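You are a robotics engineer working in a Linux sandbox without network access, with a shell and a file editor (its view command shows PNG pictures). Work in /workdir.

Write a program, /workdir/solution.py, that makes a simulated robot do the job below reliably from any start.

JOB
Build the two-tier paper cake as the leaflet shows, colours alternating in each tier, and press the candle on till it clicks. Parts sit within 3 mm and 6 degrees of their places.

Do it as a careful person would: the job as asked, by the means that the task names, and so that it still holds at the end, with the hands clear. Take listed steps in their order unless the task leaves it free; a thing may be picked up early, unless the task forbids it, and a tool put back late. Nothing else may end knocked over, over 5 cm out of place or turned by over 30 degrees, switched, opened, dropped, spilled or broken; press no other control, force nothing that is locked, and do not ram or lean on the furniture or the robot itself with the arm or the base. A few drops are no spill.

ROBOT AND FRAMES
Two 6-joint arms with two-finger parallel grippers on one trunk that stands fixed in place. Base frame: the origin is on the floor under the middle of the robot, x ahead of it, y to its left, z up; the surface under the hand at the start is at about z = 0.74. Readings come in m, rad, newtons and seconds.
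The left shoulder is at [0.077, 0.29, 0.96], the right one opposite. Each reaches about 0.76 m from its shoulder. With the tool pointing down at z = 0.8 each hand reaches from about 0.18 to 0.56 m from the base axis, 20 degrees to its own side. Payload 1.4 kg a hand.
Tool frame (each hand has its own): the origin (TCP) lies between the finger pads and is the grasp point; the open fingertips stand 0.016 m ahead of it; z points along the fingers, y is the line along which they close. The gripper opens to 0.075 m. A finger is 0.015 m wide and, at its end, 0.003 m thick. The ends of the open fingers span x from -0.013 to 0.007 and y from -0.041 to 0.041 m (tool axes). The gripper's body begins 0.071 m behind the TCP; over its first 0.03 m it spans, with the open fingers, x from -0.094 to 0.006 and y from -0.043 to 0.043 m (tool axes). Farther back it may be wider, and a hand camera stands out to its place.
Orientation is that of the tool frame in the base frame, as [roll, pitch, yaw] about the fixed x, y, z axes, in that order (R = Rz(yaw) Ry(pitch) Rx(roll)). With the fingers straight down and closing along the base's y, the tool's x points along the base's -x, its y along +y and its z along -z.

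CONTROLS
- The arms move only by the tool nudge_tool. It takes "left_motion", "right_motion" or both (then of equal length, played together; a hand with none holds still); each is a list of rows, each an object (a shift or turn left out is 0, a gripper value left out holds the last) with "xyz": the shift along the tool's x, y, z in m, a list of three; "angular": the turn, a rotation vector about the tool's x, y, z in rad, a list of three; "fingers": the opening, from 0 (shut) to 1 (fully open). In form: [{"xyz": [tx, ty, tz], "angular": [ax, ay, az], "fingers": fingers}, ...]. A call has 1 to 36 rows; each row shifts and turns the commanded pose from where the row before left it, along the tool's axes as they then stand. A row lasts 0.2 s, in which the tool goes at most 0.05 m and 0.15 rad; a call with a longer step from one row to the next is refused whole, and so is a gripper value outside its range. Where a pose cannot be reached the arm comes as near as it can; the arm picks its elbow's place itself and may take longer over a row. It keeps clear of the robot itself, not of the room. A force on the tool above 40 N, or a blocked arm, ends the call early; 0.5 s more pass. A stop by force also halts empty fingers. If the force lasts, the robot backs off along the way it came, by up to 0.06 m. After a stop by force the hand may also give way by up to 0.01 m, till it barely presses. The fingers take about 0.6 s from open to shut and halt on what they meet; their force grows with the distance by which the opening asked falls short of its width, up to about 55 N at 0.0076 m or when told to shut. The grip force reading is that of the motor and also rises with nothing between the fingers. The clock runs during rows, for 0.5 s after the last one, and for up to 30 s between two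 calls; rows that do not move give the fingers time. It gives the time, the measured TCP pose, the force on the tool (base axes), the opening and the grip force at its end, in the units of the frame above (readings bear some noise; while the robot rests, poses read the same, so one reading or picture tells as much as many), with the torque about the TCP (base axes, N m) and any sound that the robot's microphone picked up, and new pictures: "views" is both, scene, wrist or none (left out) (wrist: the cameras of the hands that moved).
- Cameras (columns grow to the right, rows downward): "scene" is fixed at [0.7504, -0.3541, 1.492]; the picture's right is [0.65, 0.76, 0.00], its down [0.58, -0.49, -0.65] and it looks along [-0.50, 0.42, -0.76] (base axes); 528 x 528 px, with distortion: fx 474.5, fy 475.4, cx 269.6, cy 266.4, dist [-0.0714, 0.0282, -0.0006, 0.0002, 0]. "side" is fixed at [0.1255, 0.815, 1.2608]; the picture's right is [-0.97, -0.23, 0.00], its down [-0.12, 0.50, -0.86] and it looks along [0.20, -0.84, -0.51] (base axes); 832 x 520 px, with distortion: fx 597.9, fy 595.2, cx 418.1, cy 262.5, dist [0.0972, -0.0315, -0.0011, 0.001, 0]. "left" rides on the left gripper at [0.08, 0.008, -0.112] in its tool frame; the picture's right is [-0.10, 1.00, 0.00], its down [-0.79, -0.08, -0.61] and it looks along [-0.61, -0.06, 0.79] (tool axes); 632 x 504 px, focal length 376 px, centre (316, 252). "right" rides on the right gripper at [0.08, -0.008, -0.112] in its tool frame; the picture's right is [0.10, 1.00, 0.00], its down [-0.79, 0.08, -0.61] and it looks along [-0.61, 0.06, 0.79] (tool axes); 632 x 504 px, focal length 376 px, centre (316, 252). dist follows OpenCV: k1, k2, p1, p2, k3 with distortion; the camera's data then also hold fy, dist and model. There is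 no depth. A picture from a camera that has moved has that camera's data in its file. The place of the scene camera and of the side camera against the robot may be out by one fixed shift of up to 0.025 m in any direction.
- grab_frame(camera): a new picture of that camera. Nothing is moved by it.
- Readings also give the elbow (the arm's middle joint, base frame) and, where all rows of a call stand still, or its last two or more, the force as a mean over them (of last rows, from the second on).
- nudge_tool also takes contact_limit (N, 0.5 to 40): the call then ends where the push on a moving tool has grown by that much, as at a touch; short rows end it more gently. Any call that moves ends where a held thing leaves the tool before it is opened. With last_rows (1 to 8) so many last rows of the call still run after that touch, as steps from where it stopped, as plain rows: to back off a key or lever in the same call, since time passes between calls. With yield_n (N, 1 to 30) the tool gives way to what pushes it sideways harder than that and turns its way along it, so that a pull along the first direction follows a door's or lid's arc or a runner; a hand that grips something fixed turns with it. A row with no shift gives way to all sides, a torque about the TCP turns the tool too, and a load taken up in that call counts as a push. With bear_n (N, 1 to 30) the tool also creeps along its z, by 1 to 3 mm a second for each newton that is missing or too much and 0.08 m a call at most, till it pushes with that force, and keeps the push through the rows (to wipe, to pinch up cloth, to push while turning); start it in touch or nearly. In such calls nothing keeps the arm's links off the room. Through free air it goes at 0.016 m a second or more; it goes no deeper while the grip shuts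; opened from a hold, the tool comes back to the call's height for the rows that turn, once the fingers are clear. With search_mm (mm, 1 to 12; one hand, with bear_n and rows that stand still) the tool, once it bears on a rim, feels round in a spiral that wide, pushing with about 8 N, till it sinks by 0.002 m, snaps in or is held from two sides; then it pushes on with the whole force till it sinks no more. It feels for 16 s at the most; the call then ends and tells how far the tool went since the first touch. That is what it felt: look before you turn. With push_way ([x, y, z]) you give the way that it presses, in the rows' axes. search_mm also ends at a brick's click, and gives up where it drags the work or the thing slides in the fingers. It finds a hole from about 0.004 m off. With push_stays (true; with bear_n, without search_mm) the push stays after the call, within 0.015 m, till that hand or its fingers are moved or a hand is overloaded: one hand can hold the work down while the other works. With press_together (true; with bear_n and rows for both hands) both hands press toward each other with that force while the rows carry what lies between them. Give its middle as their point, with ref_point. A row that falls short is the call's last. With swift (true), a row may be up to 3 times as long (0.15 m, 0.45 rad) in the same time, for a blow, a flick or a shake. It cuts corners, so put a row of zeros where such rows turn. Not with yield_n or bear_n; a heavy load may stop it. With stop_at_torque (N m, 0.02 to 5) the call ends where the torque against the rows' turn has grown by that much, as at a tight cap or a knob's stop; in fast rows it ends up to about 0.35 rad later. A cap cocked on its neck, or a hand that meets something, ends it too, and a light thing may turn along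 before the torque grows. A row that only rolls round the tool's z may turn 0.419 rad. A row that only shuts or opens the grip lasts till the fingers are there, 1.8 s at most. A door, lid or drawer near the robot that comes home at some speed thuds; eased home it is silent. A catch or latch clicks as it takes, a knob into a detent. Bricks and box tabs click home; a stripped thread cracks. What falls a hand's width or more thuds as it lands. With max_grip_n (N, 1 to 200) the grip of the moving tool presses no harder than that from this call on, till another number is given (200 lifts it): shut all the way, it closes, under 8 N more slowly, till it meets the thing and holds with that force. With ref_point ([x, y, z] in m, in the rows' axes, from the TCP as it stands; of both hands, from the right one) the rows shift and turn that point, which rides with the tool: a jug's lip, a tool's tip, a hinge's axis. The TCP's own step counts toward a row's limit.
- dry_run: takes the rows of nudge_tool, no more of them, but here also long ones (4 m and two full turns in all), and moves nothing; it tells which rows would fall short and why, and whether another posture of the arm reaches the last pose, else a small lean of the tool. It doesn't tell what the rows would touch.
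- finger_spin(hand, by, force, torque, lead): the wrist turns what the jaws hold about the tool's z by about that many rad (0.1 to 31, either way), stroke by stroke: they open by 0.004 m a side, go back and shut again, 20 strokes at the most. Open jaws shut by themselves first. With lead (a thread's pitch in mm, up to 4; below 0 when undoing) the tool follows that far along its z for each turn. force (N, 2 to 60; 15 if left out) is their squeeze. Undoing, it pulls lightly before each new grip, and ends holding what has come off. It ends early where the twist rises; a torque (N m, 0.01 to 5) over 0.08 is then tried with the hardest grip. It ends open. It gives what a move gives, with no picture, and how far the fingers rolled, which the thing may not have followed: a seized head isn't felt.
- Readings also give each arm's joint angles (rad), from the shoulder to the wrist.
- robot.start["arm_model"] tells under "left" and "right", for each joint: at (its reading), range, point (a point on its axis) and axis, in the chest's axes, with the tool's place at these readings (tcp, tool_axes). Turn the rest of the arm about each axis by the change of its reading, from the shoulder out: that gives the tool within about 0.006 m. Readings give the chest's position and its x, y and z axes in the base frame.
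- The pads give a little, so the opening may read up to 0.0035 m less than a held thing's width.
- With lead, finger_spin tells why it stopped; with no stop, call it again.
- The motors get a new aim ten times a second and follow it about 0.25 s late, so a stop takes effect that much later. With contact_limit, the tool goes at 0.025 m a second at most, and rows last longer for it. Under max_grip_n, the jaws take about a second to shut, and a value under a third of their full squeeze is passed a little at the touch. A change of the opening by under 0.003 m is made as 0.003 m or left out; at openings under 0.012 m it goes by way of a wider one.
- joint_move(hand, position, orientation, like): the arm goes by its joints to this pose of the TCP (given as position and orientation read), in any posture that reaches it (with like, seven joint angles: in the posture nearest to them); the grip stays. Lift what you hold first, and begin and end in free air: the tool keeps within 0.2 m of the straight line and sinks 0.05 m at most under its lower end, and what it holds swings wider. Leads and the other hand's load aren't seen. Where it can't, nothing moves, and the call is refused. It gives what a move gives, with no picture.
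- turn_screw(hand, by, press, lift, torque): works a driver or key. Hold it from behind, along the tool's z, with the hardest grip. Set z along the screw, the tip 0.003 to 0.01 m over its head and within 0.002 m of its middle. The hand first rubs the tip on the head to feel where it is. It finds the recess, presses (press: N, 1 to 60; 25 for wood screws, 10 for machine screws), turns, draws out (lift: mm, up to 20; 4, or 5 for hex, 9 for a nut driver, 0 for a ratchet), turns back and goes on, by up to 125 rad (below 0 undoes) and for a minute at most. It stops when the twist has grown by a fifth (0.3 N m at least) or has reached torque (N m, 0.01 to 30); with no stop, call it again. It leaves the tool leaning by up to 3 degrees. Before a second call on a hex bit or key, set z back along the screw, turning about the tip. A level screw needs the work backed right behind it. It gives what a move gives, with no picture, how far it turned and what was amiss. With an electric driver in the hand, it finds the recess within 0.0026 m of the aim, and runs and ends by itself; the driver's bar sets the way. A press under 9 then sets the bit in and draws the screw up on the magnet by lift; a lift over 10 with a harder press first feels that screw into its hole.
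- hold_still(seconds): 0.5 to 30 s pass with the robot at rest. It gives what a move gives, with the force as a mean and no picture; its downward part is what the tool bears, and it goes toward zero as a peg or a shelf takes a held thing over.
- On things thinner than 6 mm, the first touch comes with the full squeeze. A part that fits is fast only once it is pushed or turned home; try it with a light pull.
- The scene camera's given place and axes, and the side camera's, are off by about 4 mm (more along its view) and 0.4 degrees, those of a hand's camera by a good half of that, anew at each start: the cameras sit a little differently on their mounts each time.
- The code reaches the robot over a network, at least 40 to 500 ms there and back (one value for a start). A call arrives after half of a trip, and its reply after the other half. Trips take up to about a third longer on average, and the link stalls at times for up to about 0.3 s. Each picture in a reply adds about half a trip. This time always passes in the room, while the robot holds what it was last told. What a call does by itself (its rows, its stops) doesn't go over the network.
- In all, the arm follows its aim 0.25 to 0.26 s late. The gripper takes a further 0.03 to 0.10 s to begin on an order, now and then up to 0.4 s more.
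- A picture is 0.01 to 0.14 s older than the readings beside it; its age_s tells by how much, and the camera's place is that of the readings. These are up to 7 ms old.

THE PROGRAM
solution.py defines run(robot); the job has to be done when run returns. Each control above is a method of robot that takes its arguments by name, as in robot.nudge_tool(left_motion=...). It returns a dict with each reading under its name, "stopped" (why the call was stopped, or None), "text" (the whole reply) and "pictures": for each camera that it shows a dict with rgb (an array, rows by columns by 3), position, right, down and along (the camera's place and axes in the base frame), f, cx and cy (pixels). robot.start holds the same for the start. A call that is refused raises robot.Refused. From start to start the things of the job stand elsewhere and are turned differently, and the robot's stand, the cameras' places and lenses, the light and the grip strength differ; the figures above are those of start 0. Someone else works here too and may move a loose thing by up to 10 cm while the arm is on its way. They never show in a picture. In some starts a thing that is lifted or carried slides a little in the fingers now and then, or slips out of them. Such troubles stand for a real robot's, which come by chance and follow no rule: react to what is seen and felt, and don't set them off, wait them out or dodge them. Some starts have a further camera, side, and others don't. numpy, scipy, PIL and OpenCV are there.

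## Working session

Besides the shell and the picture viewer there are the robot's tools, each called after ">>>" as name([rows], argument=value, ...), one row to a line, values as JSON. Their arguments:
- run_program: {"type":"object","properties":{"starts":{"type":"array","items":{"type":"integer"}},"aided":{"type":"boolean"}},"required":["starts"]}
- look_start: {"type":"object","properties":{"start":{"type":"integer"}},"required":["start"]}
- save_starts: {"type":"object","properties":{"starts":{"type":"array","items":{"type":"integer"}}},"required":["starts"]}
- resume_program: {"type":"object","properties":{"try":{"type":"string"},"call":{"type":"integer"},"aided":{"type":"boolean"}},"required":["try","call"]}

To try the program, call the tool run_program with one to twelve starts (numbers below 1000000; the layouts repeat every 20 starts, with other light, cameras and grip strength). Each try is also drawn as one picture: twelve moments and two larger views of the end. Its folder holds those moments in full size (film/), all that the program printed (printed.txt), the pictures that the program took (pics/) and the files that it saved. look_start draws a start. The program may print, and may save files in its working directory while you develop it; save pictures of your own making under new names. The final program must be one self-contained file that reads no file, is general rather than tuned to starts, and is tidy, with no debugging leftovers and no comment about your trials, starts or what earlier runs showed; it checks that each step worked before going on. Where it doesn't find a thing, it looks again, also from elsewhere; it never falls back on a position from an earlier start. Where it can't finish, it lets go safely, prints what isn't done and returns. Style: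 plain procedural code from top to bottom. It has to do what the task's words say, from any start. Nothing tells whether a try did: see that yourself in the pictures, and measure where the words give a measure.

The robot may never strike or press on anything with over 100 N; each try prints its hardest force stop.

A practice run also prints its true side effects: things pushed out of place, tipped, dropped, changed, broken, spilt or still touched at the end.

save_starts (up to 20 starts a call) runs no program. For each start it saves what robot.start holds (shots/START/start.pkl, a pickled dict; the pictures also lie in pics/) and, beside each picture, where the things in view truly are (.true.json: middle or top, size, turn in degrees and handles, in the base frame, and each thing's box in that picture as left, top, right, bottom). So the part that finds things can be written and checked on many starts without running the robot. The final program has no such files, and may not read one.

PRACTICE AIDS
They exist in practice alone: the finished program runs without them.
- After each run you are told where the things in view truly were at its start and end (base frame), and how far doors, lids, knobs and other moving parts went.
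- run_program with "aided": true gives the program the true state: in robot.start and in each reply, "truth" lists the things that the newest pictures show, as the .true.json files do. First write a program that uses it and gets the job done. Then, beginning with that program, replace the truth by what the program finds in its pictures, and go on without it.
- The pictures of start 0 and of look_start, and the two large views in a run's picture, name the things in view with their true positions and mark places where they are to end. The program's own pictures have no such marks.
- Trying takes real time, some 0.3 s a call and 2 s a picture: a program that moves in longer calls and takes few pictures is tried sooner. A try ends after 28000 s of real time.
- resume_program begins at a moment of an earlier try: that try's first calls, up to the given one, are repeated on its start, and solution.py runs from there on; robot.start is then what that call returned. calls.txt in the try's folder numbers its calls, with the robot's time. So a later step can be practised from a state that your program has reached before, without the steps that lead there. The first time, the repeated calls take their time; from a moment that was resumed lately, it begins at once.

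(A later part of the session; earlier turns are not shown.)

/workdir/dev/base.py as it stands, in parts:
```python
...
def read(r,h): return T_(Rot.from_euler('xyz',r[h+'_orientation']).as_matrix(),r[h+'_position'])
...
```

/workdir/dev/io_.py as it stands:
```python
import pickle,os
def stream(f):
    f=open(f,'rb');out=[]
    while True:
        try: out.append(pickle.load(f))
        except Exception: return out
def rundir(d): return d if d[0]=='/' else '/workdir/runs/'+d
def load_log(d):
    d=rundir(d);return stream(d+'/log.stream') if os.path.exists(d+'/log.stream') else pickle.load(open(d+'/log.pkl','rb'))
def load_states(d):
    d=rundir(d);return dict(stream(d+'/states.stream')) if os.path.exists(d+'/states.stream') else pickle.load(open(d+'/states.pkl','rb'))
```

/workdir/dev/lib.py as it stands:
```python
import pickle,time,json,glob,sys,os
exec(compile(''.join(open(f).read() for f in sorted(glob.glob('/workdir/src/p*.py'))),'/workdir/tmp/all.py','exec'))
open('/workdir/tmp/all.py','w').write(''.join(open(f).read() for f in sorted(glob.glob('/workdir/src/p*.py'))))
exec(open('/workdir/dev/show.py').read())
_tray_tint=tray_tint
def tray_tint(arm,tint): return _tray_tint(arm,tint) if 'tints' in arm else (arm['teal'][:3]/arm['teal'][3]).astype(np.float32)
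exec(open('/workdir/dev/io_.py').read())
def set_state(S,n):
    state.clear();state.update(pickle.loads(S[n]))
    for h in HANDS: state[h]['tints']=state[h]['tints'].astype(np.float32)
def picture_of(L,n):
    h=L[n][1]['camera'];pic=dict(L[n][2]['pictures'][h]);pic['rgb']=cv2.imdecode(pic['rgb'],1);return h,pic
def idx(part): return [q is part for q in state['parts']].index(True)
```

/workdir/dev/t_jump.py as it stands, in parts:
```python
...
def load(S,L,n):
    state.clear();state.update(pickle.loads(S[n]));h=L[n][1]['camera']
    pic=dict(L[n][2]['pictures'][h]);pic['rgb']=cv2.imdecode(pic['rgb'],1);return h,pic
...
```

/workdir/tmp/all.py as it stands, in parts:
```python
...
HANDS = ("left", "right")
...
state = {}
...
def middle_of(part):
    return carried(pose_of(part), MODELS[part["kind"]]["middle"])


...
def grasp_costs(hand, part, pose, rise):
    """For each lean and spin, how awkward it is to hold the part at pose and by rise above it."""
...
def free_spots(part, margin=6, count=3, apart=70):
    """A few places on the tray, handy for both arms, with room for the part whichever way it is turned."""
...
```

```bash
cd /workdir && cat src/p6*.py
```

```text
# ---------------------------------------------------------------- choosing grasps

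LEANS = DEGREE * np.array([-33, -26, -18, -9, 0, 9, 18, 26, 33, 39, 45])
SPINS = DEGREE * np.arange(0, 360, 15)
OPEN_BY = 16.0
# Balls round the hand, as the robot keeps them from its slab: place in the tool frame and radius.
HAND_BALLS = np.array([(0, 0, -25, 48), (-30, 0, -100, 85)])


def grasp_of(model, spin, lean):
    """The tool in the frame of a part, its pads on the upright cylinder by which that is held."""
    turn = tool_pose(NONE, spin, lean)[:3, :3]
    pad, tips = turn @ (0.5, 0, 9), np.array([(6.8, 0, 15.8), (-5.8, 0, 15.8)]) @ turn[2]
    return frame(model["grip"] - (pad[0], pad[1], tips.min()), turn)


def hover_of(tool, rise):
    """The tool drawn back to where its camera sees what lies at the grasp."""
    return shifted(tool, np.r_[-min(rise, 50) * tool[:2, 2], rise])


def toward_leaflet(points):
    """How far points reach beyond the tray's far rim, behind which the leaflet leans back."""
    a, b = sorted(cv2.boxPoints(cv2.minAreaRect(state["tray"])), key=lambda corner: -corner[0])[:2]
    outward = np.array([abs(b[1] - a[1]), (a[0] - b[0]) * np.sign(b[1] - a[1])]) / norm(b - a)
    return ((points[:, :2] - a) @ outward - 0.5 * (points[:, 2] - TRAY_HEIGHT)).max()


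def tool_cost(arm, tool, rise, points, cylinders):
    """How awkward it is to have the tool, with these points on it, at a pose and by rise above it."""
    high, short = joints_for(arm, shifted(tool, rise * UP))
    if short > 0 or high[2] < LEAST_ELBOW or joint_room(arm, high) < 0.07:
        return np.inf
    low = joints_for(arm, tool)[0]
    room, clear = min(joint_room(arm, high), joint_room(arm, low)), clearance(carried(tool, points), cylinders)
    if room < 0.07 or clear < 4:
        return np.inf
    balls = carried(tool, HAND_BALLS[:, :3])[:, ::2]
    from_slab = (norm(np.maximum(balls - KEEP_OUT, 0), axis=1) - HAND_BALLS[:, 3]).min()
    blind = carried(tool, arm["mount"][:3, 3])[0] < SLAB[0]
    tight = np.maximum([1 - room / 0.35, 1 - (high[2] - LEAST_ELBOW) / 0.4, (low[2] - 2.35) / 0.2, 2 - clear / 5,
                        1 - from_slab / 15, toward_leaflet(carried(tool, points)) / 20 - 0.5], 0)
    return (np.arccos(min(-tool[2, 2], 1)) / 0.6) ** 2 + tight @ tight + 0.02 * abs(high[5]) + 0.4 * blind


def grasp_costs(hand, part, pose, rise):
    """For each lean and spin, how awkward it is to hold the part at pose and by rise above it."""
    arm, model = state[hand], MODELS[part["kind"]]
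    if norm((carried(pose, model["grip"]) - arm["points"][0])[:2]) > 700:
        return np.full((len(LEANS), len(SPINS)), np.inf)
    points, cylinders = gripper_points(model["width"] + OPEN_BY), obstacles(hand, part)
    cylinders = cylinders[norm(cylinders[:, :2] - pose[:2, 3], axis=1) - cylinders[:, 3] < 260]
    return np.array([[tool_cost(arm, pose @ grasp_of(model, spin, lean), rise, points, cylinders) for spin in SPINS]
                     for lean in LEANS])


def handicaps(hand, part, spins=SPINS):
    """What it adds to the cost of grasps that like ones have failed."""
    return sum(0.5 * (1 + np.cos(spins - way["spin"])) for way in part["failed"] if way["hand"] == hand)


def turned(part, pose, steps):
    """The pose turned about the part's grip by so many spins."""
    grip = MODELS[part["kind"]]["grip"]
    return pose @ frame(grip, steps * SPINS[1] * UP) @ frame(-grip)


def best_way(hand, part, there, goal, here, seat=None):
    """The cheapest single grasp, given its costs there at the part and here at goal. A round part may turn."""
    turns = range(len(SPINS) if MODELS[part["kind"]]["round"] else 1)
    costs = np.array([there + np.roll(here, -steps, 1) for steps in turns])
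    steps, row, column = np.unravel_index(costs.argmin(), costs.shape)
    goal = turned(part, goal, steps)
    return {"cost": costs.min() + 0.3 * (hand != state["working"]), "hand": hand, "part": part, "seat": seat,
            "source": part["pose"], "goal": goal, "spin": SPINS[column],
            "grasp": grasp_of(MODELS[part["kind"]], SPINS[column], LEANS[row]),
            "ends": [(part["pose"], there, row, column), (goal, here, row, (column + steps) % len(SPINS))]}


def cheapest(ways):
    return min(ways, key=lambda way: way["cost"])


def reaches(hand, tool):
    """Ask the robot whether the tool may come down to a pose that lies near it."""
    if tool[0, 3] > 330:
        return True
    use(hand)
    poses = [shifted(start, (110 * (start[0, 3] < 330), 0, 60)) for start in (tool_now(hand), tool)]
    poses += [shifted(tool, shift) for shift in ((-4, 0, 70), (-6, 0, 35), (-6, 0, -4))]
    return passes(hand, [within_range(hand, joints_for(state[hand], pose)[0]) for pose in poses])


def allowed(way):
    """Whether the robot reaches both ends of a carry. If not, that grasp is struck out."""
    for pose, costs, row, column in way["ends"]:
        if not reaches(way["hand"], pose @ way["grasp"]):
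            costs[max(row - 1, 0):row + 2, (column + np.arange(-1, 2)) % len(SPINS)] += 0.3
            costs[row, column] = np.inf
            return False
    return True


def free_spots(part, margin=6, count=3, apart=70):
    """A few places on the tray, handy for both arms, with room for the part whichever way it is turned."""
    model, cylinders, tray = MODELS[part["kind"]], obstacles(None, part)[1:], state["tray"]
    radius = norm(model["edges"][:, :2] - model["middle"][:2], axis=1).max()
    shoulders = np.array([state[hand]["points"][0, :2] for hand in HANDS])
    spots = [np.array([x, y, TRAY_HEIGHT]) for x in range(260, 660, 10) for y in range(-350, 480, 10)
             if cv2.pointPolygonTest(tray, (x, y), True) > radius + 2]
    chosen = []
    for spot in sorted(spots, key=lambda place: abs(norm(place[:2] - shoulders, axis=1) - 370).max()):
        if clearance(spot[None], cylinders) > radius + margin and all(norm(spot - other) > apart for other in chosen):
            chosen.append(spot)
    return chosen[:count]


def rests_of(part, spots, spins):
    """Poses in which the part could stand for a while: at each of the spots, turned by each of the spins."""
    model = MODELS[part["kind"]]
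    return [frame(spot, (heading(pose_of(part)) + spin) * UP) @ frame((-model["middle"][0], 0, model.get("stub", 0)))
            for spot, spin in product(spots, spins)]


def stopovers(part, spots):
    """Such poses, each with the costs of the grasps there."""
    rests = rests_of(part, spots, SPINS[::24 if MODELS[part["kind"]]["round"] else 3])
    return [(rest, {hand: grasp_costs(hand, part, rest, 50) for hand in HANDS}) for rest in rests]


def rest_for(way):
    """Where to set down a part that found no seat: where it came from, unless that suits its hold too badly."""
    hand, part = way["hand"], way["part"]
    points, cylinders = gripper_points(MODELS[part["kind"]]["width"] + OPEN_BY), obstacles(hand)
    rests = [way["source"]] * (not part["fell"]) + rests_of(part, free_spots(part), SPINS) or [way["source"]]
    costs = [tool_cost(state[hand], rest @ inv(part["pose"]), 30, points, cylinders) + (rest is not way["source"])
             for rest in rests]
    return rests[np.argmin(costs)]


def askew(part):
    """Whether a part may not stand level on the tray's floor: it has fallen, or it is off the tray."""
    return part["fell"] or cv2.pointPolygonTest(state["tray"], middle_of(part)[:2], True) < 0


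def relay(part, there, rest, costs, goal, here):
    """The best way to set a part down at rest, counting what it costs to take it on from there."""
    way = cheapest(best_way(hand, part, there[hand], rest, costs[hand]) for hand in HANDS)
    onward = cheapest(best_way(hand, part, costs[hand], goal, here[hand]) for hand in HANDS)
    return {**way, "cost": way["cost"] + onward["cost"] + 2}


def way_in_place(part, higher=0.0):
    """A grasp, if there is one, on a part that is only to be slid or turned where it stands."""
    pose = part["pose"]
    costs = {hand: grasp_costs(hand, part, shifted(pose, higher * UP), 50) + handicaps(hand, part) for hand in HANDS}
    for _ in range(30):
        way = cheapest(best_way(hand, part, costs[hand], pose, costs[hand], part["seat"]) for hand in HANDS)
        way["grasp"] = shifted(way["grasp"], higher * UP)
        if way["cost"] < np.inf and allowed(way):
            return way
    return None


def way_aside(part):
    """A carry, if there is one, that makes room round a part by taking its nearest loose neighbour elsewhere."""
    place = middle_of(part)
    near = [other for other in state["parts"][1:] if other is not part and other["seat"] is None
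            and not other["doubt"] and not lies(other) and norm(middle_of(other) - place) < 120]
    if not near:
        return None
    other = min(near, key=lambda one: norm(middle_of(one) - place))
    stops = stopovers(other, [spot for spot in free_spots(other, count=12) if norm(spot - place) > 140][:3])
    there = {hand: grasp_costs(hand, other, other["pose"], 50) + handicaps(hand, other) for hand in HANDS}
    for _ in range(30 if stops else 0):
        way = cheapest(best_way(hand, other, there[hand], rest, here[hand]) for rest, here in stops for hand in HANDS)
        if way["cost"] < np.inf and allowed(way):
            return way
    return None


def way_out(part):
    """A short carry, by the very edge of the fingers, for a part whose grip is too near the slab for more."""
    spin = -heading(part["pose"])
    grasp = shifted(grasp_of(MODELS[part["kind"]], spin, -26 * DEGREE), 7 * rotation(spin * UP)[:, 0])
    return {"hand": nearer_hand(middle_of(part)), "part": part, "seat": None, "source": part["pose"],
            "goal": part["pose"], "spin": spin, "grasp": grasp}


def width_of(part):
    """The gap of the fingers on a part."""
    model = MODELS[part["kind"]]
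    return model["bulk"][0, 2] if lies(part) else model["width"]


def drawn_off(tool):
    """A slanting tool, drawn back level until its fingers are out from under a wedge."""
    return shifted(tool, -60 * tool[:3, 2] * (1, 1, 0))


def ways_upright(hand, part, side, spots):
    """Carries that pinch a lying wedge from rose to bottom and stand it on an edge, to tip onto its bottom."""
    arm, model, cylinders = state[hand], MODELS[part["kind"]], obstacles(hand, part)
    opened, shut = gripper_points(width_of(part) + OPEN_BY), gripper_points(width_of(part))
    sideways = frame(NONE, (side * np.pi / 2, 0, 0)) @ frame(-10 * UP)
    grasps = [frame((model["grip"][0], 0, width_of(part) / 2), spin * UP) @ sideways for spin in SPINS]
    costs = [min(tool_cost(arm, part["pose"] @ grasp, 60, opened, cylinders * (1, 1, 1, share)) + 20 * (1 - share)
                 for share in (1, 0.9, 0.7)) for grasp in grasps]
    best, ways = np.argmin(np.add(costs, handicaps(hand, part))), []
    grasp, points = grasps[best], model["edges"][:, :3]
    for spot, turn, tip in product(spots if costs[best] < np.inf else [], SPINS, (0.52, 0.66)):
        tipped = frame(NONE, tip * np.cross(UP, grasp[:3, 2])) @ frame(-model["middle"])
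        goal = frame(spot - carried(tipped, points)[:, 2].min() * UP, turn * UP) @ tipped
        room = clearance(carried(goal, points[::3] * (1, 1, 0)), cylinders[1:])
        if room > 3:
            cost = sum(tool_cost(arm, tool, 60, shut, cylinders) for tool in (goal @ grasp, drawn_off(goal @ grasp)))
            ways.append({"cost": costs[best] + cost / 2 + 10 / room + 15 * tip, "hand": hand, "part": part,
                         "seat": None, "source": part["pose"], "goal": goal, "spin": SPINS[best], "grasp": grasp})
    return [way for way in ways if way["cost"] < np.inf]


def way_upright(part):
    """The cheapest of these carries that the robot reaches."""
    spots = free_spots(part, -8, 50, 28)
    ways = [way for hand, side in product(HANDS, (-1, 1)) for way in ways_upright(hand, part, side, spots)]
    for way in sorted(ways, key=lambda other: other["cost"])[:40]:
        if all(reaches(way["hand"], way[end] @ way["grasp"]) for end in ("source", "goal")):
            return way
    return None


def plan(parts, seats):
    """The next carry of one of these like parts: to a seat or, if it needs a better grasp first, to a free spot."""
    kind, stops = parts[0]["kind"], {}
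    model, goals = MODELS[kind], [seat_pose(kind, seat) for seat in seats]
    there = [{hand: grasp_costs(hand, part, part["pose"], 50) + handicaps(hand, part) for hand in HANDS}
             for part in parts]
    here = [{hand: grasp_costs(hand, parts[0], goal @ frame((0.6 * model["aside"], 0, 0)), model["rise"])
             for hand in HANDS} for goal in goals]
    for _ in range(150):
        direct = [[cheapest(best_way(hand, part, costs[hand], goal, here[j][hand], seats[j]) for hand in HANDS)
                   for j, goal in enumerate(goals)] for part, costs in zip(parts, there)]
        table = np.array([[min(way["cost"], 12) for way in row] for row in direct])
        pairs = list(zip(*linear_sum_assignment(table)))
        ways = [{**direct[i][j], "cost": direct[i][j]["cost"] + 4 * askew(parts[i])} for i, j in pairs]
        if cheapest(ways)["cost"] > 3.5:
            for i, j in pairs:
                stops[i] = stops.get(i) or stopovers(parts[i], free_spots(parts[i]))
                ways += [relay(parts[i], there[i], rest, costs, goals[j], here[j]) for rest, costs in stops[i]]
        way = cheapest(ways)
        if way["cost"] == np.inf:
            break
        if allowed(way):
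            return way
    return next((way_out(part) for part in parts if carried(part["pose"], model["grip"])[0] < SLAB[0] + 30), None)
```

```bash
cd /workdir && cat src/p7*.py | sed -n 1,340p
```

```text
# ---------------------------------------------------------------- the cake

SEATS = {"pink": (0, 90, 180, 270), "brown": (45, 135, 225, 315), "board": (0,),
         "yellow": (30, 150, 270), "white": (90, 210, 330), "candle": (0,)}
DOWEL_TOP = 117.5
NEAT = 0.6


def only(kind):
    return state["parts"][KIT.index(kind)]


def seated(kinds=SEATS):
    return [part for part in state["parts"] if part["kind"] in kinds and part["seat"] is not None]


def cake():
    return [only("drum")] + seated()


def base_of(kind):
    return only("drum" if kind in LARGE + ("board",) else "board")


def phase_of(tier, seat=None):
    """How a tier is turned, going by the wedges beside a seat or else by all of its wedges."""
    mates = [part for part in seated(tier) if part["seat"] != seat]
    beside = [part for part in mates if seat is not None and abs(wrapped((part["seat"] - seat) * DEGREE)) < 1.1]
    if not mates:
        return state["phase"] if tier == LARGE else phase_of(LARGE)
    spans = [carried(part["pose"], 1.2 * MODELS[part["kind"]]["middle"]) - base_of(tier[0])["pose"][:3, 3]
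             for part in beside or mates]
    angles = [np.arctan2(span[1], span[0]) - part["seat"] * DEGREE for span, part in zip(spans, beside or mates)]
    return np.angle(np.exp(1j * np.array(angles)).sum())


def seat_pose(kind, seat, whole_tier=False):
    """Where a part belongs."""
    base = base_of(kind)
    model = MODELS[base["kind"]]
    if MODELS[kind]["round"]:
        height = carried(base["pose"], model["hub"] * UP)[2]
        return frame(np.r_[carried(only("drum")["pose"], DOWEL_TOP * UP)[:2], height])
    tier, outward = (LARGE, 0.9) if kind in LARGE else (SMALL, -0.2)
    angle = phase_of(tier, None if whole_tier else seat) + seat * DEGREE
    return frame(carried(base["pose"], model["floor"] * UP), angle * UP) @ frame((outward, 0, 0))


def offset_of(part, goal):
    """How far a part's middle lies from where goal has it, in the axes of goal, and how far it is turned."""
    shift = carried(inv(goal), middle_of(part)) - MODELS[part["kind"]]["middle"]
    return shift, turn_between(part["kind"], goal, pose_of(part))


def shake_cake(shift):
    """Allow that a touch has shifted the drum with all that is on it, and turned the board."""
    loosen_level(cake(), shift, shift / 100)
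    if seated(SMALL):
        loosen_level(seated(("board",) + SMALL), 0.1 * shift, shift / 25)


def shake_tier(kind):
    """Allow that a wedge of this kind has pushed the others of its tier."""
    shake_cake(0.5)
    for mate in seated(LARGE if kind in LARGE else SMALL):
        loosen_level([mate], 0.6, 0.01)


def floor_height(kind):
    """How high a part of this kind stands when it is on the cake."""
    drum, board = MODELS["drum"], MODELS["board"]
    above_board = board["floor"] if kind in SMALL else board["hub"] if kind == "candle" else 0
    return TRAY_HEIGHT + (drum["floor"] if kind in LARGE else drum["hub"] + above_board)


def attach(hand, part, pose):
    """Note that the fingers have closed on a part that had this pose in the tool frame."""
    model = MODELS[part["kind"]]
    part.update(hand=hand, seat=None, looks=None)
    put(part, shifted(pose, (0, -carried(pose, model["grip"] + 6 * UP)[1], 0)))
    loosen([part], pads_of(part), (0.5, 0.25, 0.5, 0.008, 0.008, 0.02))


def detach(part, height):
    """Note that a part has been let go, to stand level at this height."""
    pose, middle = pose_of(part), MODELS[part["kind"]]["middle"]
    part.update(hand=None, fell=False)
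    put(part, frame(np.r_[carried(pose, middle)[:2], height + middle[2]], heading(pose) * UP) @ frame(-middle))
    loosen_level([part], 1.0, 0.03, *((3, 0.08) if "stub" in MODELS[part["kind"]] else ()))
    if part["kind"] in ("board", "candle") and part["seat"] is not None:
        tie_to_dowel(part)


def tie_to_dowel(part):
    """A part that is threaded on the dowel shares the drum's axis."""
    drum = only("drum")
    put(part, frame(np.r_[drum["pose"][:2, 3], floor_height(part["kind"])]))
    link = np.eye(SIZE)
    link[part["columns"], drum["columns"]] = adjoint(inv(centre_of(part)) @ centre_of(drum))
    state["spread"] = link @ state["spread"] @ link.T
    loosen_level([part], 0.25, 0)


# ---------------------------------------------------------------- finding

MIDDLE = [(410, 80), (540, 80), (260, 80)]
SURVEY = [(330, 270), (470, 270), (330, -150), (470, -150), (220, -120), (220, 300), (600, -120), (600, 270),
          (280, 450), (450, 450), (280, -310), (450, -310)]
VIEWS_OF_FALLEN = [(0.9, 0.5), (0, -0.4), (-0.9, 0.5), (0, 0.1)]
VIEWS_OF_CAKE = [(0.4, -0.1), (-0.4, 0.35), (0.8, 0.35), (-0.8, 0.1)]


def look_at(place, distance=350.0, hand=None, twist=0.0, best_lean=-0.1):
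    """Look down on a place of the table, with the nearer hand if none is named."""
    hand = hand or nearer_hand(place)
    arm, target, stands = state[hand], np.r_[place[:2], TRAY_HEIGHT], []
    out, points, cylinders = target - arm["points"][0], gripper_points(FULL_GAP), obstacles(hand)
    for lean in np.arange(-0.5, 0.8, 0.1):
        tool = tool_pose(NONE, 0.6 * np.arctan2(out[1], out[0]) + twist, lean)
        tool = shifted(tool, target - carried(tool, arm["mount"][:3, 3] + distance * np.array([-0.34, 0, 0.94])))
        too_near = max(250 - tool[0, 3], 0)
        tool[0, 3] += too_near
        while clearance(carried(tool, points), cylinders) < 10:
            tool[2, 3] += 10
        joints = joints_for(arm, tool)[0]
        clear = distance > 320 or toward_leaflet(carried(tool, points)) < 10
        if clear and joints[2] > LEAST_ELBOW and joint_room(arm, joints) > 0.06:
            stands.append((abs(lean - best_lean) + too_near / 100, tool))
    if not stands:
        return None
    use(hand)
    travel(hand, min(stands, key=lambda stand: stand[0])[1], None if held_by(hand) else FULL_GAP)
    return look(hand)


def link_arms():
    """Show the drum to each hand from two sides: it has no look-alike, so it ties their views together."""
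    drum = only("drum")
    for hand in HANDS[::-1]:
        views = 0
        for place, twist in zip(MIDDLE + SURVEY, 8 * [0.4, -0.4]):
            look_at(place if drum["doubt"] else middle_of(drum), 330, hand, twist)
            views += (drum["match"] or 0) > GOOD_MATCH
            if views == 2:
                break
        else:
            return False
    state["linked"] = True
    return True


def recentre():
    """Pictures fix only how things lie to one another: shift all so that the hands are, on average, as read."""
    shift = np.zeros(3)
    for arm in (state[hand] for hand in HANDS):
        joints = model_joints(arm, tool_pose((380, arm["points"][0, 1] / 2, 800)))[0]
        shift[:2] += (chain(arm, joints)[0] - true_tool(arm, joints)[0])[:2, 3] / 2
    for hand in HANDS:
        state[hand]["errors"][STAND][:3] += shift
    for part in known_parts():
        part["pose"] = shifted(part["pose"], shift)
    state["tray"] += shift[:2]


def look_round(part, place, bar):
    """See a place from several sides, and try whether a lost part lies there in any attitude."""
    views = []
    for twist, lean in VIEWS_OF_FALLEN:
        view = look_at(place, 270, twist=twist, best_lean=lean)
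        if not part["doubt"]:
            return
        views += [view] * (view is not None)
    if len(views) > 1:
        pose, score = best_attitude(views, part["kind"], place)
        if score > bar:
            put(part, pose)
            loosen([part], centre_of(part), (2, 2, 2, 0.04, 0.04, 0.04))
            part.update(doubt=False, fell=True)


def search(parts):
    """Look from one place after another until all of these parts are found, or one that has fallen."""
    known = [part for part in parts if part["pose"] is not None]
    for distance, twist, bar in ((350, 0, GOOD_MATCH), (290, 0.5, GOOD_MATCH), (320, -0.5, FAIR_MATCH)):
        for part in known:
            if part["doubt"] and not any(other["fell"] and not other["doubt"] for other in parts):
                look_at(middle_of(part), distance, twist=twist)
                if part["doubt"] and (part["fell"] or twist) and part["kind"] != "drum":
                    look_round(part, middle_of(part), bar)
                if part["doubt"] and twist and part["kind"] in state["falls"]:
                    look_round(part, state["falls"][part["kind"]], bar)
        for place in MIDDLE[:1] + SURVEY + MIDDLE:
            if not any(part["doubt"] for part in parts) or any(part["fell"] and not part["doubt"] for part in parts):
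                return
            look_at(place, distance, twist=twist)


# ---------------------------------------------------------------- handling

def let_go(hand, height):
    """Open the fingers, rise, and see where the part stands."""
    part = held_by(hand)
    detach(part, height)
    set_fingers(hand, gap_now(hand) + 14)
    lift(hand, 65 if part["kind"] == "candle" else 45)
    look(hand)


def clear_of_slab(part, pose):
    """The pose, drawn out from under the robot's slab."""
    nearest = carried(pose, MODELS[part["kind"]]["edges"][:, :3])[:, 0].min()
    return shifted(pose, (max(SLAB[0] + 17 - nearest, 0), 0, 0))


def stays_put(way):
    """Look again whether the part is still where the carry was planned for."""
    look(way["hand"])
    shift, turn = offset_of(way["part"], way["source"])
    return not way["part"]["doubt"] and norm(shift) < 12 and turn < 0.25


def close_on(way):
    """Close the fingers on a part's grip and give its pose in the tool frame. None if it has moved or is missed."""
    hand, part, grasp = way["hand"], way["part"], way["grasp"]
    model = MODELS[part["kind"]]
    just_above = (model["bulk"][:, 2].max() - model["grip"][2] + 6) * UP
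    if lies(part):
        just_above = -model["size"] * (part["pose"] @ grasp)[:3, 2]
    use(hand)
    travel(hand, hover_of(part["pose"] @ grasp, max(50, just_above[2] + 15)), width_of(part) + OPEN_BY)
    loosen_level([part], 1.5, 0.03, *((5, 0.08) if askew(part) else ()))
    if not stays_put(way) or part["match"] is None:
        return None
    glide(hand, shifted(part["pose"] @ grasp, just_above), 6)
    if not stays_put(way):
        return None
    settle(hand, shifted(part["pose"] @ grasp, just_above), NONE, 2.5, 5)
    glide(hand, part["pose"] @ grasp, 6)
    if not stays_put(way) or (tool_now(hand) - part["pose"] @ grasp)[2, 3] > 9:
        return None
    settle(hand, part["pose"] @ grasp, NONE, 1.2, 1.3)
    pose = inv(tool_now(hand)) @ part["pose"]
    if norm((pose @ grasp)[:3, 3]) > 4.5:
        return None
    set_fingers(hand, 0, max_grip_n=10)
    if abs(gap_now(hand) - width_of(part)) > 3.5:
        loosen_level([part], 4, 0.1)
        return None
    return pose


def pick_up(way):
    """Grip a part and lift it. False if that did not work."""
    hand, part, pose = way["hand"], way["part"], close_on(way)
    if pose is None:
        return False
    attach(hand, part, pose)
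    look_holding(hand)
    place = pose_of(part)
    drawn = clear_of_slab(part, place)
    if norm(drawn - place) > 1:
        bring(hand, shifted(place, 9 * UP), 3)
        bring(hand, shifted(drawn, 11 * UP), 4)
    bring(hand, shifted(drawn, 20 * UP), 6)
    return True


def back_off(way):
    """Let go and rise with no part set in place, and count it against that grasp."""
    hand, part = way["hand"], way["part"]
    if part["hand"]:
        detach(part, TRAY_HEIGHT)
        part.update(doubt=True, fell=True)
        state["falls"][part["kind"]] = middle_of(part)
    set_fingers(hand, width_of(part) + OPEN_BY)
    lift(hand, 50)
    part["doubt"] |= lies(part)
    look(hand)
    part["failed"].append({"hand": hand, "spin": way["spin"]})


def tool_for(part, pose):
    """The tool's pose that gives the held part this pose, and the point of the tool at the part's foot.

    A part that has swung in the fingers may put that out of reach; it is then tipped about its foot.
    """
    arm, tool = state[part["hand"]], pose @ inv(part["pose"])
    foot = carried(part["pose"], MODELS[part["kind"]]["middle"] * (1, 1, 0))
    pivot = frame(carried(tool, foot))
    axis = np.cross(pivot[:3, 3] - arm["points"][0], UP)
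    for _ in range(20):
        if joints_for(arm, tool)[0][2] < LEAST_ELBOW - 0.03:
            tool = pivot @ frame(NONE, 0.5 * DEGREE * axis / norm(axis)) @ inv(pivot) @ tool
    return tool, foot


def bring(hand, pose, step=8.0, free=True):
    glide(hand, tool_for(held_by(hand), pose)[0], step, free=free)


def hold_at(hand, pose, level, upward):
    return settle(hand, *tool_for(held_by(hand), pose), level, upward)


def set_down(hand, rest):
    """Stand the held part at a free place."""
    rest = clear_of_slab(held_by(hand), rest)
    travel(hand, tool_for(held_by(hand), shifted(rest, 60 * UP))[0])
    look_holding(hand)
    bring(hand, shifted(rest, 10 * UP))
    look(hand)
    bring(hand, shifted(rest, -UP), 3, False)
    let_go(hand, TRAY_HEIGHT + MODELS[held_by(hand)["kind"]].get("stub", 0))


def set_upright(way):
    """Stand a lying wedge on an edge of its bottom, and draw the fingers off so that it tips onto that."""
    hand, part, pose = way["hand"], way["part"], close_on(way)
    if pose is None:
        back_off(way)
        return
    part.update(hand=hand, pose=pose)
    lift(hand, 50)
    travel(hand, shifted(way["goal"] @ inv(pose), 50 * UP))
    look(hand)
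    glide(hand, way["goal"] @ inv(pose), 4, free=False)
    detach(part, TRAY_HEIGHT)
    part.update(doubt=True, fell=True)
    set_fingers(hand, gap_now(hand) + OPEN_BY)
    glide(hand, drawn_off(tool_now(hand)), 4, free=False)
    lift(hand, 60)


def cake_stays(hand, tool):
    """Take the tool to a pose over the cake. False if the cake is not where it was."""
    use(hand)
    travel(hand, tool)
    before = middle_of(only("drum"))
    shake_cake(1.0)
    (look_holding if held_by(hand) else look)(hand)
```

```bash
cd /workdir && cat src/p7*.py | sed -n 341,700p
```

```text
    return not only("drum")["doubt"] and norm(middle_of(only("drum")) - before) < 15


def has_swung(way):
    """Whether the held part has turned so far between the pads that it has to be gripped anew."""
    return norm(rotation_vector(way["part"]["pose"] @ way["grasp"])) > 0.33


def outer_rise(part, goal):
    """How far the outer end of a wedge is above where goal has it."""
    return carried(inv(goal) @ pose_of(part), MODELS[part["kind"]]["middle"] * (2, 1, 0))[2]


def seat_wedge(way):
    """Lower a wedge beside its seat, slide it in toward the hub over the rim, and set it down."""
    hand, part, kind = way["hand"], way["part"], way["part"]["kind"]
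    model, base = MODELS[kind], MODELS[base_of(kind)["kind"]]
    over_rim = base["rim"] - base["floor"] + 5

    def goal(outward, upward):
        return seat_pose(kind, way["seat"]) @ frame((outward, 0, upward))

    if not cake_stays(hand, tool_for(part, goal(model["aside"], model["rise"]))[0]):
        return False
    for inward, slack in ((0.8, 2.2), (1.4, 2.2), (2.2, 3), (3.2, 3)):
        bring(hand, goal(model["aside"], model["height"] + 6), 6, False)
        look_holding(hand)
        if has_swung(way):
            break
        hold_at(hand, goal(model["aside"], model["height"] + 6), 1.5, 3)
        bring(hand, goal(model["aside"] - 2, over_rim + 9), 6)
        if offset_of(part, goal(0, over_rim + 9))[0][2] > 5.5:
            continue
        bring(hand, goal(-inward, over_rim), 2.5, False)
        shake_cake(0.5)
        look(hand)
        hold_at(hand, goal(-inward, over_rim), 0.8, 2)
        bring(hand, goal(-inward, -1.5), 3, False)
        shake_tier(kind)
        look(hand)
        if outer_rise(part, goal(0, 0)) < slack:
            if norm(offset_of(part, goal(0, 0))[0][:2]) > 0.9:
                hold_at(hand, goal(0, 0), 0.5, 2)
                shake_cake(1.0)
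            part["seat"] = way["seat"]
            let_go(hand, floor_height(kind))
            return True
    lift(hand, 50)
    return False


def trim(way):
    """Take a seated wedge by its rose and slide it to its place."""
    hand, part, pose = way["hand"], way["part"], close_on(way)
    if pose is None:
        back_off(way)
        return
    attach(hand, part, pose)
    look_holding(hand)
    hold_at(hand, seat_pose(part["kind"], way["seat"], True), 0.4, 2)
    shake_tier(part["kind"])
    part["seat"] = way["seat"]
    let_go(hand, floor_height(part["kind"]))


def over_dowel(way, height, aside=NONE):
    """The pose of a round part at a height over the dowel's tip."""
    tip = carried(only("drum")["pose"], DOWEL_TOP * UP)
    return frame(tip + height * UP + aside, heading(way["goal"]) * UP)


def thread(way):
    """Bring the hole of the held part over the dowel and lower it until the dowel is in. False if it stays out."""
    hand, part = way["hand"], way["part"]
    if not cake_stays(hand, tool_for(part, over_dowel(way, MODELS[part["kind"]]["hover"]))[0]):
        return False
    for aside in np.vstack([NONE, NONE, 1.5 * spokes(4), 2.8 * spokes(7)]):
        bring(hand, over_dowel(way, 3, aside), 4)
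        for _ in range(3):
            look_holding(hand)
            if norm((inv(over_dowel(way, 3, aside)) @ pose_of(part))[:2, 3]) < 0.5:
                break
            hold_at(hand, over_dowel(way, 3, aside), 0.4, 1.5)
        bring(hand, over_dowel(way, -9, aside), 2, False)
        shake_cake(0.3)
        look_holding(hand)
        if has_swung(way):
            break
        if offset_of(part, over_dowel(way, 0))[0][2] < -2.5:
            return True
    lift(hand, 25)
    return False


def shows_on_cake(part):
    """Whether a threaded part is seen where it belongs, from one side or another."""
    for twist, lean in VIEWS_OF_CAKE:
        if (part["match"] or 0) > FAIR_MATCH:
            break
        shake_cake(1.0)
        look_at(middle_of(only("drum")), 290, twist=twist, best_lean=lean)
    return (part["match"] or 0) > FAIR_MATCH


def seat_board(way):
    """Thread the board on the dowel, let it down onto the lower tier, and see from above that it lies there."""
    hand, part = way["hand"], way["part"]
    if not thread(way):
        return False
    for depth, slack in ((1, 3), (6, 3), (14, 5)):
        bring(hand, over_dowel(way, MODELS["drum"]["hub"] - DOWEL_TOP - depth), 4, False)
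        shake_cake(1.0)
        look_holding(hand)
        if pose_of(part)[2, 3] < floor_height("board") + slack:
            part["seat"] = 0
            let_go(hand, floor_height("board"))
            if not shows_on_cake(part):
                part.update(seat=None, doubt=True, fell=True)
            return True
    bring(hand, over_dowel(way, 20), 4, False)
    return False


def seat_candle(way):
    """Set the candle on the dowel and press harder step by step until it clicks."""
    hand, part = way["hand"], way["part"]
    if not thread(way):
        return False
    set_fingers(hand, 0, max_grip_n=200)
    tool, foot = tool_for(part, over_dowel(way, floor_height("candle") - TRAY_HEIGHT - DOWEL_TOP))
    for force in range(4, 40, 4):
        if state["clicked"] or not press(hand, tool, foot, [force - 2] + 4 * [force]):
            break
    press(hand, tool, foot, np.linspace(force, 0, 6))
    look_holding(hand)
    if not state["clicked"] and pose_of(part)[2, 3] > floor_height("candle") + 1.5:
        bring(hand, over_dowel(way, 20), 4, False)
        return False
    part["seat"] = 0
    let_go(hand, floor_height("candle"))
    return True


def carry(way):
    """Do one planned carry; a part that finds no seat goes back to where it came from."""
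    hand, part, state["way"] = way["hand"], way["part"], way
    try:
        if part["seat"] is not None:
            trim(way)
        elif lies(part):
            set_upright(way)
        elif not pick_up(way):
            back_off(way)
        elif way["seat"] is None:
            set_down(hand, way["goal"])
        elif not {"board": seat_board, "candle": seat_candle}.get(part["kind"], seat_wedge)(way):
            set_down(hand, rest_for(way))
    except InterruptedError as slip:
        print(slip)
        back_off(way)


def twist_of_tiers():
    """How far the upper tier has to turn to stand to the lower one as in the leaflet."""
    return wrapped(phase_of(LARGE) - phase_of(SMALL))


def turn_board(higher):
    """Take the board by the top of its tube, above the wedges, and turn the upper tier right."""
    board = only("board")
    way = way_in_place(board, higher)
    if way is None:
        return
    if close_on(way) is not None:
        turn = board["pose"] @ frame(NONE, twist_of_tiers() * UP) @ inv(board["pose"])
        glide(way["hand"], turn @ tool_now(way["hand"]), free=False)
        for part in seated(SMALL):
            part["pose"] = turn @ part["pose"]
    shake_cake(1.5)
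    back_off(way)


def misfit(part):
    """How badly a part sits on the cake: 1 is the limit, and under NEAT it is left alone."""
    shift, turn = offset_of(part, seat_pose(part["kind"], part["seat"], True))
    return max(norm(shift) / 2.8, turn / (5.5 * DEGREE)) + part["doubt"]


def on_cake(part):
    return norm((middle_of(part) - middle_of(only("drum")))[:2]) < MODELS["drum"]["size"]


def worst_of(tier, limit):
    """Look over a tier, from several sides if need be. Give the wedge that sits worst, if that is beyond limit."""
    for twist, lean in VIEWS_OF_CAKE:
        for part in seated(tier):
            loosen_level([part], 0.7, 0.015)
        look_at(middle_of(only("drum")), 290, twist=twist, best_lean=lean)
        worst = max(seated(tier), key=misfit)
        if misfit(worst) < limit:
            return None
        if twist < 0 and not worst["doubt"]:
            break
    return worst


def inspect(tier, limit):
    """Slide the wedges of a tier right. One that stays amiss gives up its seat, to be set anew."""
    for _ in range(5):
        part = worst_of(tier, limit)
        if part is None or part["fixes"] >= (4 if misfit(part) > 1 else 2):
            return
        part["fixes"] += 1
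        way = None if part["doubt"] or part["fixes"] > 2 else way_in_place(part)
        if way:
            carry(way)
        elif misfit(part) > 1:
            part.update(seat=None, fell=part["doubt"])
        if part["seat"] is None:
            return


def next_kind():
    return next((kind for kind in SEATS if len(seated([kind])) < len(SEATS[kind])), None)


def next_way(parts, seats):
    """Plan for a fallen part first. One that lies waits until the others have made room, unless it is on the cake."""
    urgent = [part for part in parts if on_cake(part) or part["fell"] and not lies(part)]
    for group in (urgent, parts):
        standing = [part for part in group if not lies(part)]
        way = plan(standing, seats) if standing else None
        for part in group:
            way = way or (way_upright(part) if lies(part) else None)
        if way:
            return way
    return way_aside(parts[0])


def take_bearings():
    """Find the parts, and choose how the cake is to be turned. Give the reason if that fails."""
    for hand in HANDS:
        study(hand, state["robot"].start["pictures"][hand])
    for hand in HANDS:
        anchor(hand)
        park(hand)
    if not link_arms():
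        return "the drum was not found"
    recentre()
    search(state["parts"])
    headings = [heading(part["pose"]) for part in known_parts() if part["kind"] in LARGE]
    state["phase"] = np.angle(np.exp(4j * np.array(headings)).sum()) / 4
    return None


def build():
    """Seat the parts in the leaflet's order. Give the reason if that can't go on."""
    most = tries = turns = 0
    while next_kind():
        kind, tries = next_kind(), 1 if len(seated()) > most else tries + 1
        most = max(most, len(seated()))
        if tries > 10:
            return f"the {kind} part could not be set in its place"
        if kind == "candle" and abs(twist_of_tiers()) > 2.5 * DEGREE and turns < 3:
            turn_board(7 + 3 * turns)
            inspect(SMALL, NEAT)
            turns += 1
            continue
        parts = [part for part in state["parts"] if part["kind"] == kind and part["seat"] is None]
        seats = [seat for seat in SEATS[kind] if seat not in [part["seat"] for part in seated([kind])]]
        recentre()
        search([only("drum")])
        search(parts)
        parts = [part for part in parts if not part["doubt"]]
        if not parts or only("drum")["doubt"]:
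            return f"the {'drum' if parts else kind + ' part'} was not found"
        way = next_way(parts, seats)
        if way is None:
            for part in parts:
                part.update(doubt=True, failed=[])
            continue
        # The board will hide the cake from the camera, so the empty hand first takes its bearings from there.
        if kind == "board" and way["seat"] is not None:
            if not cake_stays(way["hand"], over_dowel(way, MODELS[kind]["hover"]) @ way["grasp"]):
                continue
        carry(way)
        tier = SMALL if seated(["board"]) else LARGE
        if next_kind() != kind and kind != "board":
            inspect(tier, NEAT)
        elif any(misfit(part) > 1 for part in seated(tier)):
            inspect(tier, 1)
    return None


def withdraw():
    """Set down what the working hand may still hold, and take it out of the way."""
    hand = state["working"]
    if hand:
        anchor(hand)
        if held_by(hand):
            set_down(hand, rest_for(state["way"]))
        set_fingers(hand, gap_now(hand) + OPEN_BY)
        park(hand)


def report(trouble):
    missing = [part["kind"] for part in state["parts"][1:] if part["seat"] is None]
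    crooked = [part["kind"] for part in seated() if misfit(part) > 1 and not part["doubt"]]
    if trouble:
        print(f"Not done, as {trouble}. Not on the cake: {', '.join(missing) or 'nothing'}.")
    elif crooked:
        print(f"The cake is built, but these parts may not sit right: {', '.join(crooked)}.")
    else:
        print("The cake is built and the candle is on.")


def run(robot):
    state.update(robot=robot, working=None, linked=False, clicked=False, falls={})
    start_filter(robot.start)
    try:
        trouble = take_bearings() or build()
    except Exception as error:
        trouble = f"a step failed: {error}"
    try:
        withdraw()
    except (robot.Refused, InterruptedError) as error:
        print(f"The hand could not be taken clear: {error}")
    report(trouble)
```

```bash
cd /workdir && cat dev/t_up8.py && cat dev/x_toss.py && cat dev/wrap.py | head -120
```

```text
exec(open('/workdir/dev/lib.py').read())
def reaches(*a): return True
for d,key,i,st in pickle.load(open('/workdir/tmp/ups2.pkl','rb')):
    if d[-12:-9]+d[-3:]+key not in sys.argv[1:]: continue
    set_state({0:st},0);p=state['parts'][i]
    for k in range(4):
        w=way_upright(p)
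        if w: print(d[-3:],'upright',w['hand'],'%.1f'%w['cost']);break
        t=time.time();w=way_aside(p)
        print(d[-3:],'aside',w and (w['hand'],w['part']['kind'],round(w['cost'],1),w['goal'][:3,3].round(0)),'%.0f s'%(time.time()-t))
        if not w: break
        w['part']['pose']=w['goal']


# dev only: tip a held part over and drop it, to practise the recovery
TOSS={}
TOSS_KINDS=['pink','brown','pink','brown','yellow','white','candle']
def rng_():
    if 'rng' not in TOSS: TOSS['rng']=np.random.default_rng(int(state['robot'].start['pictures']['left']['rgb'].sum()))
    return TOSS['rng']
def toss(way):
    hand,part,rng=way['hand'],way['part'],rng_();arm=state[hand];model=MODELS[part['kind']]
    pts=np.vstack([gripper_points(40),carried(part['pose'],model['edges'][:,:3])]);cyl=obstacles(hand)
    want=rng.choice([62,75])
    for i in range(9000):
        p=np.r_[rng.uniform(280,620),rng.uniform(-280,440),rng.uniform(790,830+i/60)]
        if cv2.pointPolygonTest(state['tray'],tuple(p[:2]),True)<55 or norm((p-middle_of(only('drum')))[:2])<120: continue
        tool=tool_pose(p,rng.uniform(-3.1,3.1),rng.uniform(-0.6,1.25))
        if abs(tilt(tool@part['pose'])/DEGREE-want)>10+i/200: continue
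        if i<6000 and clearance(np.r_[carried(tool@part['pose'],model['middle'])[:2],750][None],cyl[1:])<45-i/200: continue
        if tool_cost(arm,tool,30,pts,cyl)==np.inf or not reaches(hand,tool): continue
        break
    else:
        P('NO TOSS');return
    travel(hand,tool)
    P('TOSS',part['kind'],idx(part),middle_of(part).round(0),'tilt %.0f'%(tilt(pose_of(part))/DEGREE))
    drive(hand,6*[model_joints(arm,arm['command'])[0]],50)
    raise InterruptedError('tossed '+part['kind'])
_pick_up0=pick_up
def pick_up(way):
    ok=_pick_up0(way);rng=rng_();kind=way['part']['kind']
    TOSS.setdefault('at',[int(rng.integers(0,4)),int(rng.integers(4,8)),int(rng.integers(9,15))])
    if ok and TOSS['at'] and len(seated())>=TOSS['at'][0] and kind not in('board','candle'):
        TOSS['at'].pop(0);toss(way)
    return ok


# ---- development wrapper
import pickle,time,json,glob,sys,os,traceback
exec(open('/workdir/dev/show.py').read())
np.set_printoptions(precision=2,suppress=True,linewidth=200)
TRACE=open('trace.txt','w')
class Stream:
    def __init__(s,name): s.f=open(name,'wb')
    def append(s,x): pickle.dump(x,s.f);s.f.flush()
    def __setitem__(s,k,x): s.append((k,x))
LOG=Stream('log.stream')
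def P(*a,loud=False):
    t='%4d %6.1f '%(state['robot'].n,state['reply'].get('time_s',0))+' '.join(map(str,a));print(t,file=TRACE,flush=True)
    if loud: print(t[:160])
class Spy:
    def __init__(s,robot): s.r=robot;s.start=robot.start;s.Refused=robot.Refused;s.n=0;s.states=Stream('states.stream');LOG.append(('start',{},s.pack(robot.start)))
    def pack(s,r): return {**r,'pictures':{k:{**p,'rgb':cv2.imencode('.png',p['rgb'])[1]} for k,p in (r.get('pictures') or {}).items()}}
    def __getattr__(s,name):
        def call(**kw):
            r=getattr(s.r,name)(**kw);s.n+=1;LOG.append((name,kw,s.pack(r)))
            extra=[l for l in r['text'].split('\n') if l and not l.startswith(('left_','right_','time_s','chest','left joints','right joints'))]
            if name=='dry_run':
                if 'short' in r['text']: P('dry',r['text'][-150:].replace('\n',' '))
            elif (extra and name!='grab_frame') or r.get('stopped'): P('!!',name,r.get('stopped'),extra)
            return r
        return call
def plain(): return pickle.dumps({k:({**v,'pictures':{}} if k=='reply' else {**v,'tints':v['tints'].astype(np.float16)} if k in HANDS else v) for k,v in state.items() if k!='robot'})
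_study=study
def study(hand,picture,*a):
    n=state['robot'].n;state['robot'].states[n]=plain()
    v=_study(hand,picture,*a)
    if v is None: P('RELOOK');return None
    cv2.imwrite('v%04d.jpg'%n,draw(v,picture['rgb']),[1,85]);held=held_by(hand)
    P('look',hand,matches(),'' if not held else 'held %s %s'%(held['pose'][:3,3].round(1),np.degrees(rotation_vector(held['pose'])).round(1)))
    return v
def miss_of(hand,goal,point=NONE):
    t=tool_now(hand);return np.r_[carried(t,point)-carried(goal,point),np.degrees(rotation_vector(t@inv(goal)))].round(1)
def idx(part): return [q is part for q in state['parts']].index(True)
_glide=glide
def glide(hand,goal,*a,**k):
    ok=_glide(hand,goal,*a,**k);P('glide z%.0f'%goal[2,3],miss_of(hand,goal),'F',state['reply'][hand+'_wrist_force'],'gap %.1f'%gap_now(hand));return ok
_travel=travel
def travel(hand,goal,*a,**k):
    ok=_travel(hand,goal,*a,**k);P('travel',hand,goal[:3,3].round(0),miss_of(hand,goal),'q',joints_now(hand));return ok
_settle=settle
def settle(hand,goal,point=NONE,*a,**k):
    n=state['robot'].n;ok=_settle(hand,goal,point,*a,**k);P('settle',ok,state['robot'].n-n,miss_of(hand,goal,point));return ok
_plan=plan
def plan(*a):
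    state['robot'].states['plan%d'%state['robot'].n]=plain()
    t=time.process_time();w=_plan(*a)
    P('PLAN',None if not w else '%s %s#%d seat %s lean %.0f spin %.0f cost %.2f'%(w['hand'],w['part']['kind'],idx(w['part']),w['seat'],np.degrees(np.arcsin(w['grasp'][2,0])),w['spin']/DEGREE,w.get('cost',-1)),'' if not w or not lies(w['part']) else 'UPRIGHT tool %.0f -> %.0f part %.0f -> %.0f at %s'%(180-tilt(w['source']@w['grasp'])/DEGREE,180-tilt(w['goal']@w['grasp'])/DEGREE,tilt(w['source'])/DEGREE,tilt(w['goal'])/DEGREE,w['goal'][:3,3].round(0)),'cpu %.1f'%(time.process_time()-t));return w
_way_upright=way_upright
def way_upright(part):
    state['robot'].states['plan%d'%state['robot'].n]=plain()
    w=_way_upright(part);P('UPRIGHT',idx(part),None if not w else '%s cost %.1f tool %.0f at %s'%(w['hand'],w['cost'],180-tilt(w['source']@w['grasp'])/DEGREE,w['goal'][:3,3].round(0)));return w
_set_upright=set_upright
def set_upright(way):
    _set_upright(way);P('UPRIGHTED',way['part']['doubt'] and not lies(way['part']),'gap %.1f'%gap_now(way['hand']))
_pick_up=pick_up
def pick_up(way):
    ok=_pick_up(way);P('PICK',ok,'gap %.1f'%gap_now(way['hand']),state['reply'][way['hand']+'_grasp_force']);return ok
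def seated_line():
    if not seated(): return
    o=[(idx(p),*offset_of(p,seat_pose(p['kind'],p['seat'],True))) for p in seated()]
    P('SEATED',' '.join('%d:%.1f/%.1f'%(i,norm(s),t/DEGREE) for i,s,t in o),'misfits',[idx(p) for p in seated() if misfit(p)>1])
_carry=carry
def carry(way):
    _carry(way);seated_line()
_inspect=inspect
def inspect(tier,limit):
    P('INSPECT');n=len(seated());_inspect(tier,limit);seated_line()
    if len(seated())<n: P('UNSEATED')
_run=run
def run(robot):
    spy=Spy(robot);t=time.process_time()
    try: _run(spy)
    except Exception: P(traceback.format_exc());print(traceback.format_exc()[-300:])
    import resource;print('calls',spy.n,'cpu %.0f'%(time.process_time()-t),'MB',resource.getrusage(0).ru_maxrss//1024);spy.states['end']=plain()
_outer_rise=outer_rise
def outer_rise(part,goal):
    r=_outer_rise(part,goal);P('RISE %s %.1f'%(part['kind'],r),offset_of(part,goal)[0].round(1));return r
_look_round=look_round
_best_attitude=best_attitude
def best_attitude(*a):
    r=_best_attitude(*a);P('ATTITUDE score %.2f'%r[1]);return r
def look_round(part,place,bar):
    t=time.process_time();P('ROUND',idx(part),place);_look_round(part,place,bar)
    P('FOUND' if not part['doubt'] else 'NOTFOUND',part['match'],*([] if part['doubt'] else [middle_of(part).round(0),'tilt %.0f'%(tilt(part['pose'])/DEGREE),'down',-part['pose'][2,:3]]),'cpu %.1f'%(time.process_time()-t))
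_turn_board=turn_board
def turn_board(h):
    P('TURN %.1f'%(twist_of_tiers()/DEGREE));_turn_board(h);P('TURNED %.1f'%(twist_of_tiers()/DEGREE))
_trim=trim
def trim(way):
    seated_line();P('TRIM',idx(way['part']),way['hand'],*[np.round(v,2) for v in offset_of(way['part'],seat_pose(way['part']['kind'],way['seat'],True))]);_trim(way)
def logged(f):
    def g():
        try: return f()
        except Exception: P(traceback.format_exc());print(traceback.format_exc()[-300:]);raise
    return g
build=logged(build);take_bearings=logged(take_bearings)
_way_aside=way_aside
def way_aside(part):
    w=_way_aside(part);P('ASIDE',None if not w else '%s %s cost %.1f to %s'%(w['hand'],w['part']['kind'],w['cost'],w['goal'][:3,3].round(0)));return w
```

```bash
cd /workdir && cat > dev/t_up9.py <<'EOF'
exec(open('/workdir/dev/lib.py').read())
def reaches(*a): return True
for d,key,i,st in pickle.load(open('/workdir/tmp/ups2.pkl','rb')):
    if d[-12:-9]+d[-3:]+key not in sys.argv[1:]: continue
    set_state({0:st},0);p=state['parts'][i];place=middle_of(p)
    print(d,key,p['kind'],place.round(0))
    for o in state['parts']:
        if o is p or o['pose'] is None: continue
        dist=norm(middle_of(o)-place)
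        if dist<150:
            c={h:grasp_costs(h,o,o['pose'],50).min() for h in HANDS} if o['kind']!='drum' else None
            sp=[s for s in free_spots(o,count=12)] if o['kind']!='drum' else []
            print('  ',o['kind'],o['seat'],o['doubt'],'%.0f'%dist,middle_of(o).round(0),c,[int(norm(s-place)) for s in sp])
EOF
OMP_NUM_THREADS=1 python3 dev/t_up9.py 044358plan550 044372plan162 | cut -c1-220
```

```text
/workdir/runs/044_start358 plan550 yellow [ 435. -126.  761.]
   white None False 92 [ 351. -164.  761.] {'left': np.float64(0.5342437914451427), 'right': np.float64(0.0006843086122022046)} [200, 175, 129, 318, 107, 81, 121, 374, 102, 358, 442, 77]
   candle None False 47 [453. -83. 770.] {'left': np.float64(inf), 'right': np.float64(inf)} [200, 175, 256, 136, 103, 318, 98, 143, 195, 340, 59, 405]
/workdir/runs/044_start372 plan162 pink [505. -46. 766.]
   pink 270 False 107 [447.  44. 777.] {'left': np.float64(0.0771225461317565), 'right': np.float64(0.2817108699975572)} [294, 405, 472, 476]
   yellow None False 115 [395. -80. 761.] {'left': np.float64(0.18957195768206692), 'right': np.float64(0.0009362244185197524)} [191, 117, 255, 89, 302, 261, 99, 397, 464, 466]
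   candle None False 48 [502. -93. 770.] {'left': np.float64(inf), 'right': np.float64(inf)} [210, 140, 227, 218, 277, 69, 257, 79, 269, 69, 336, 150]
```

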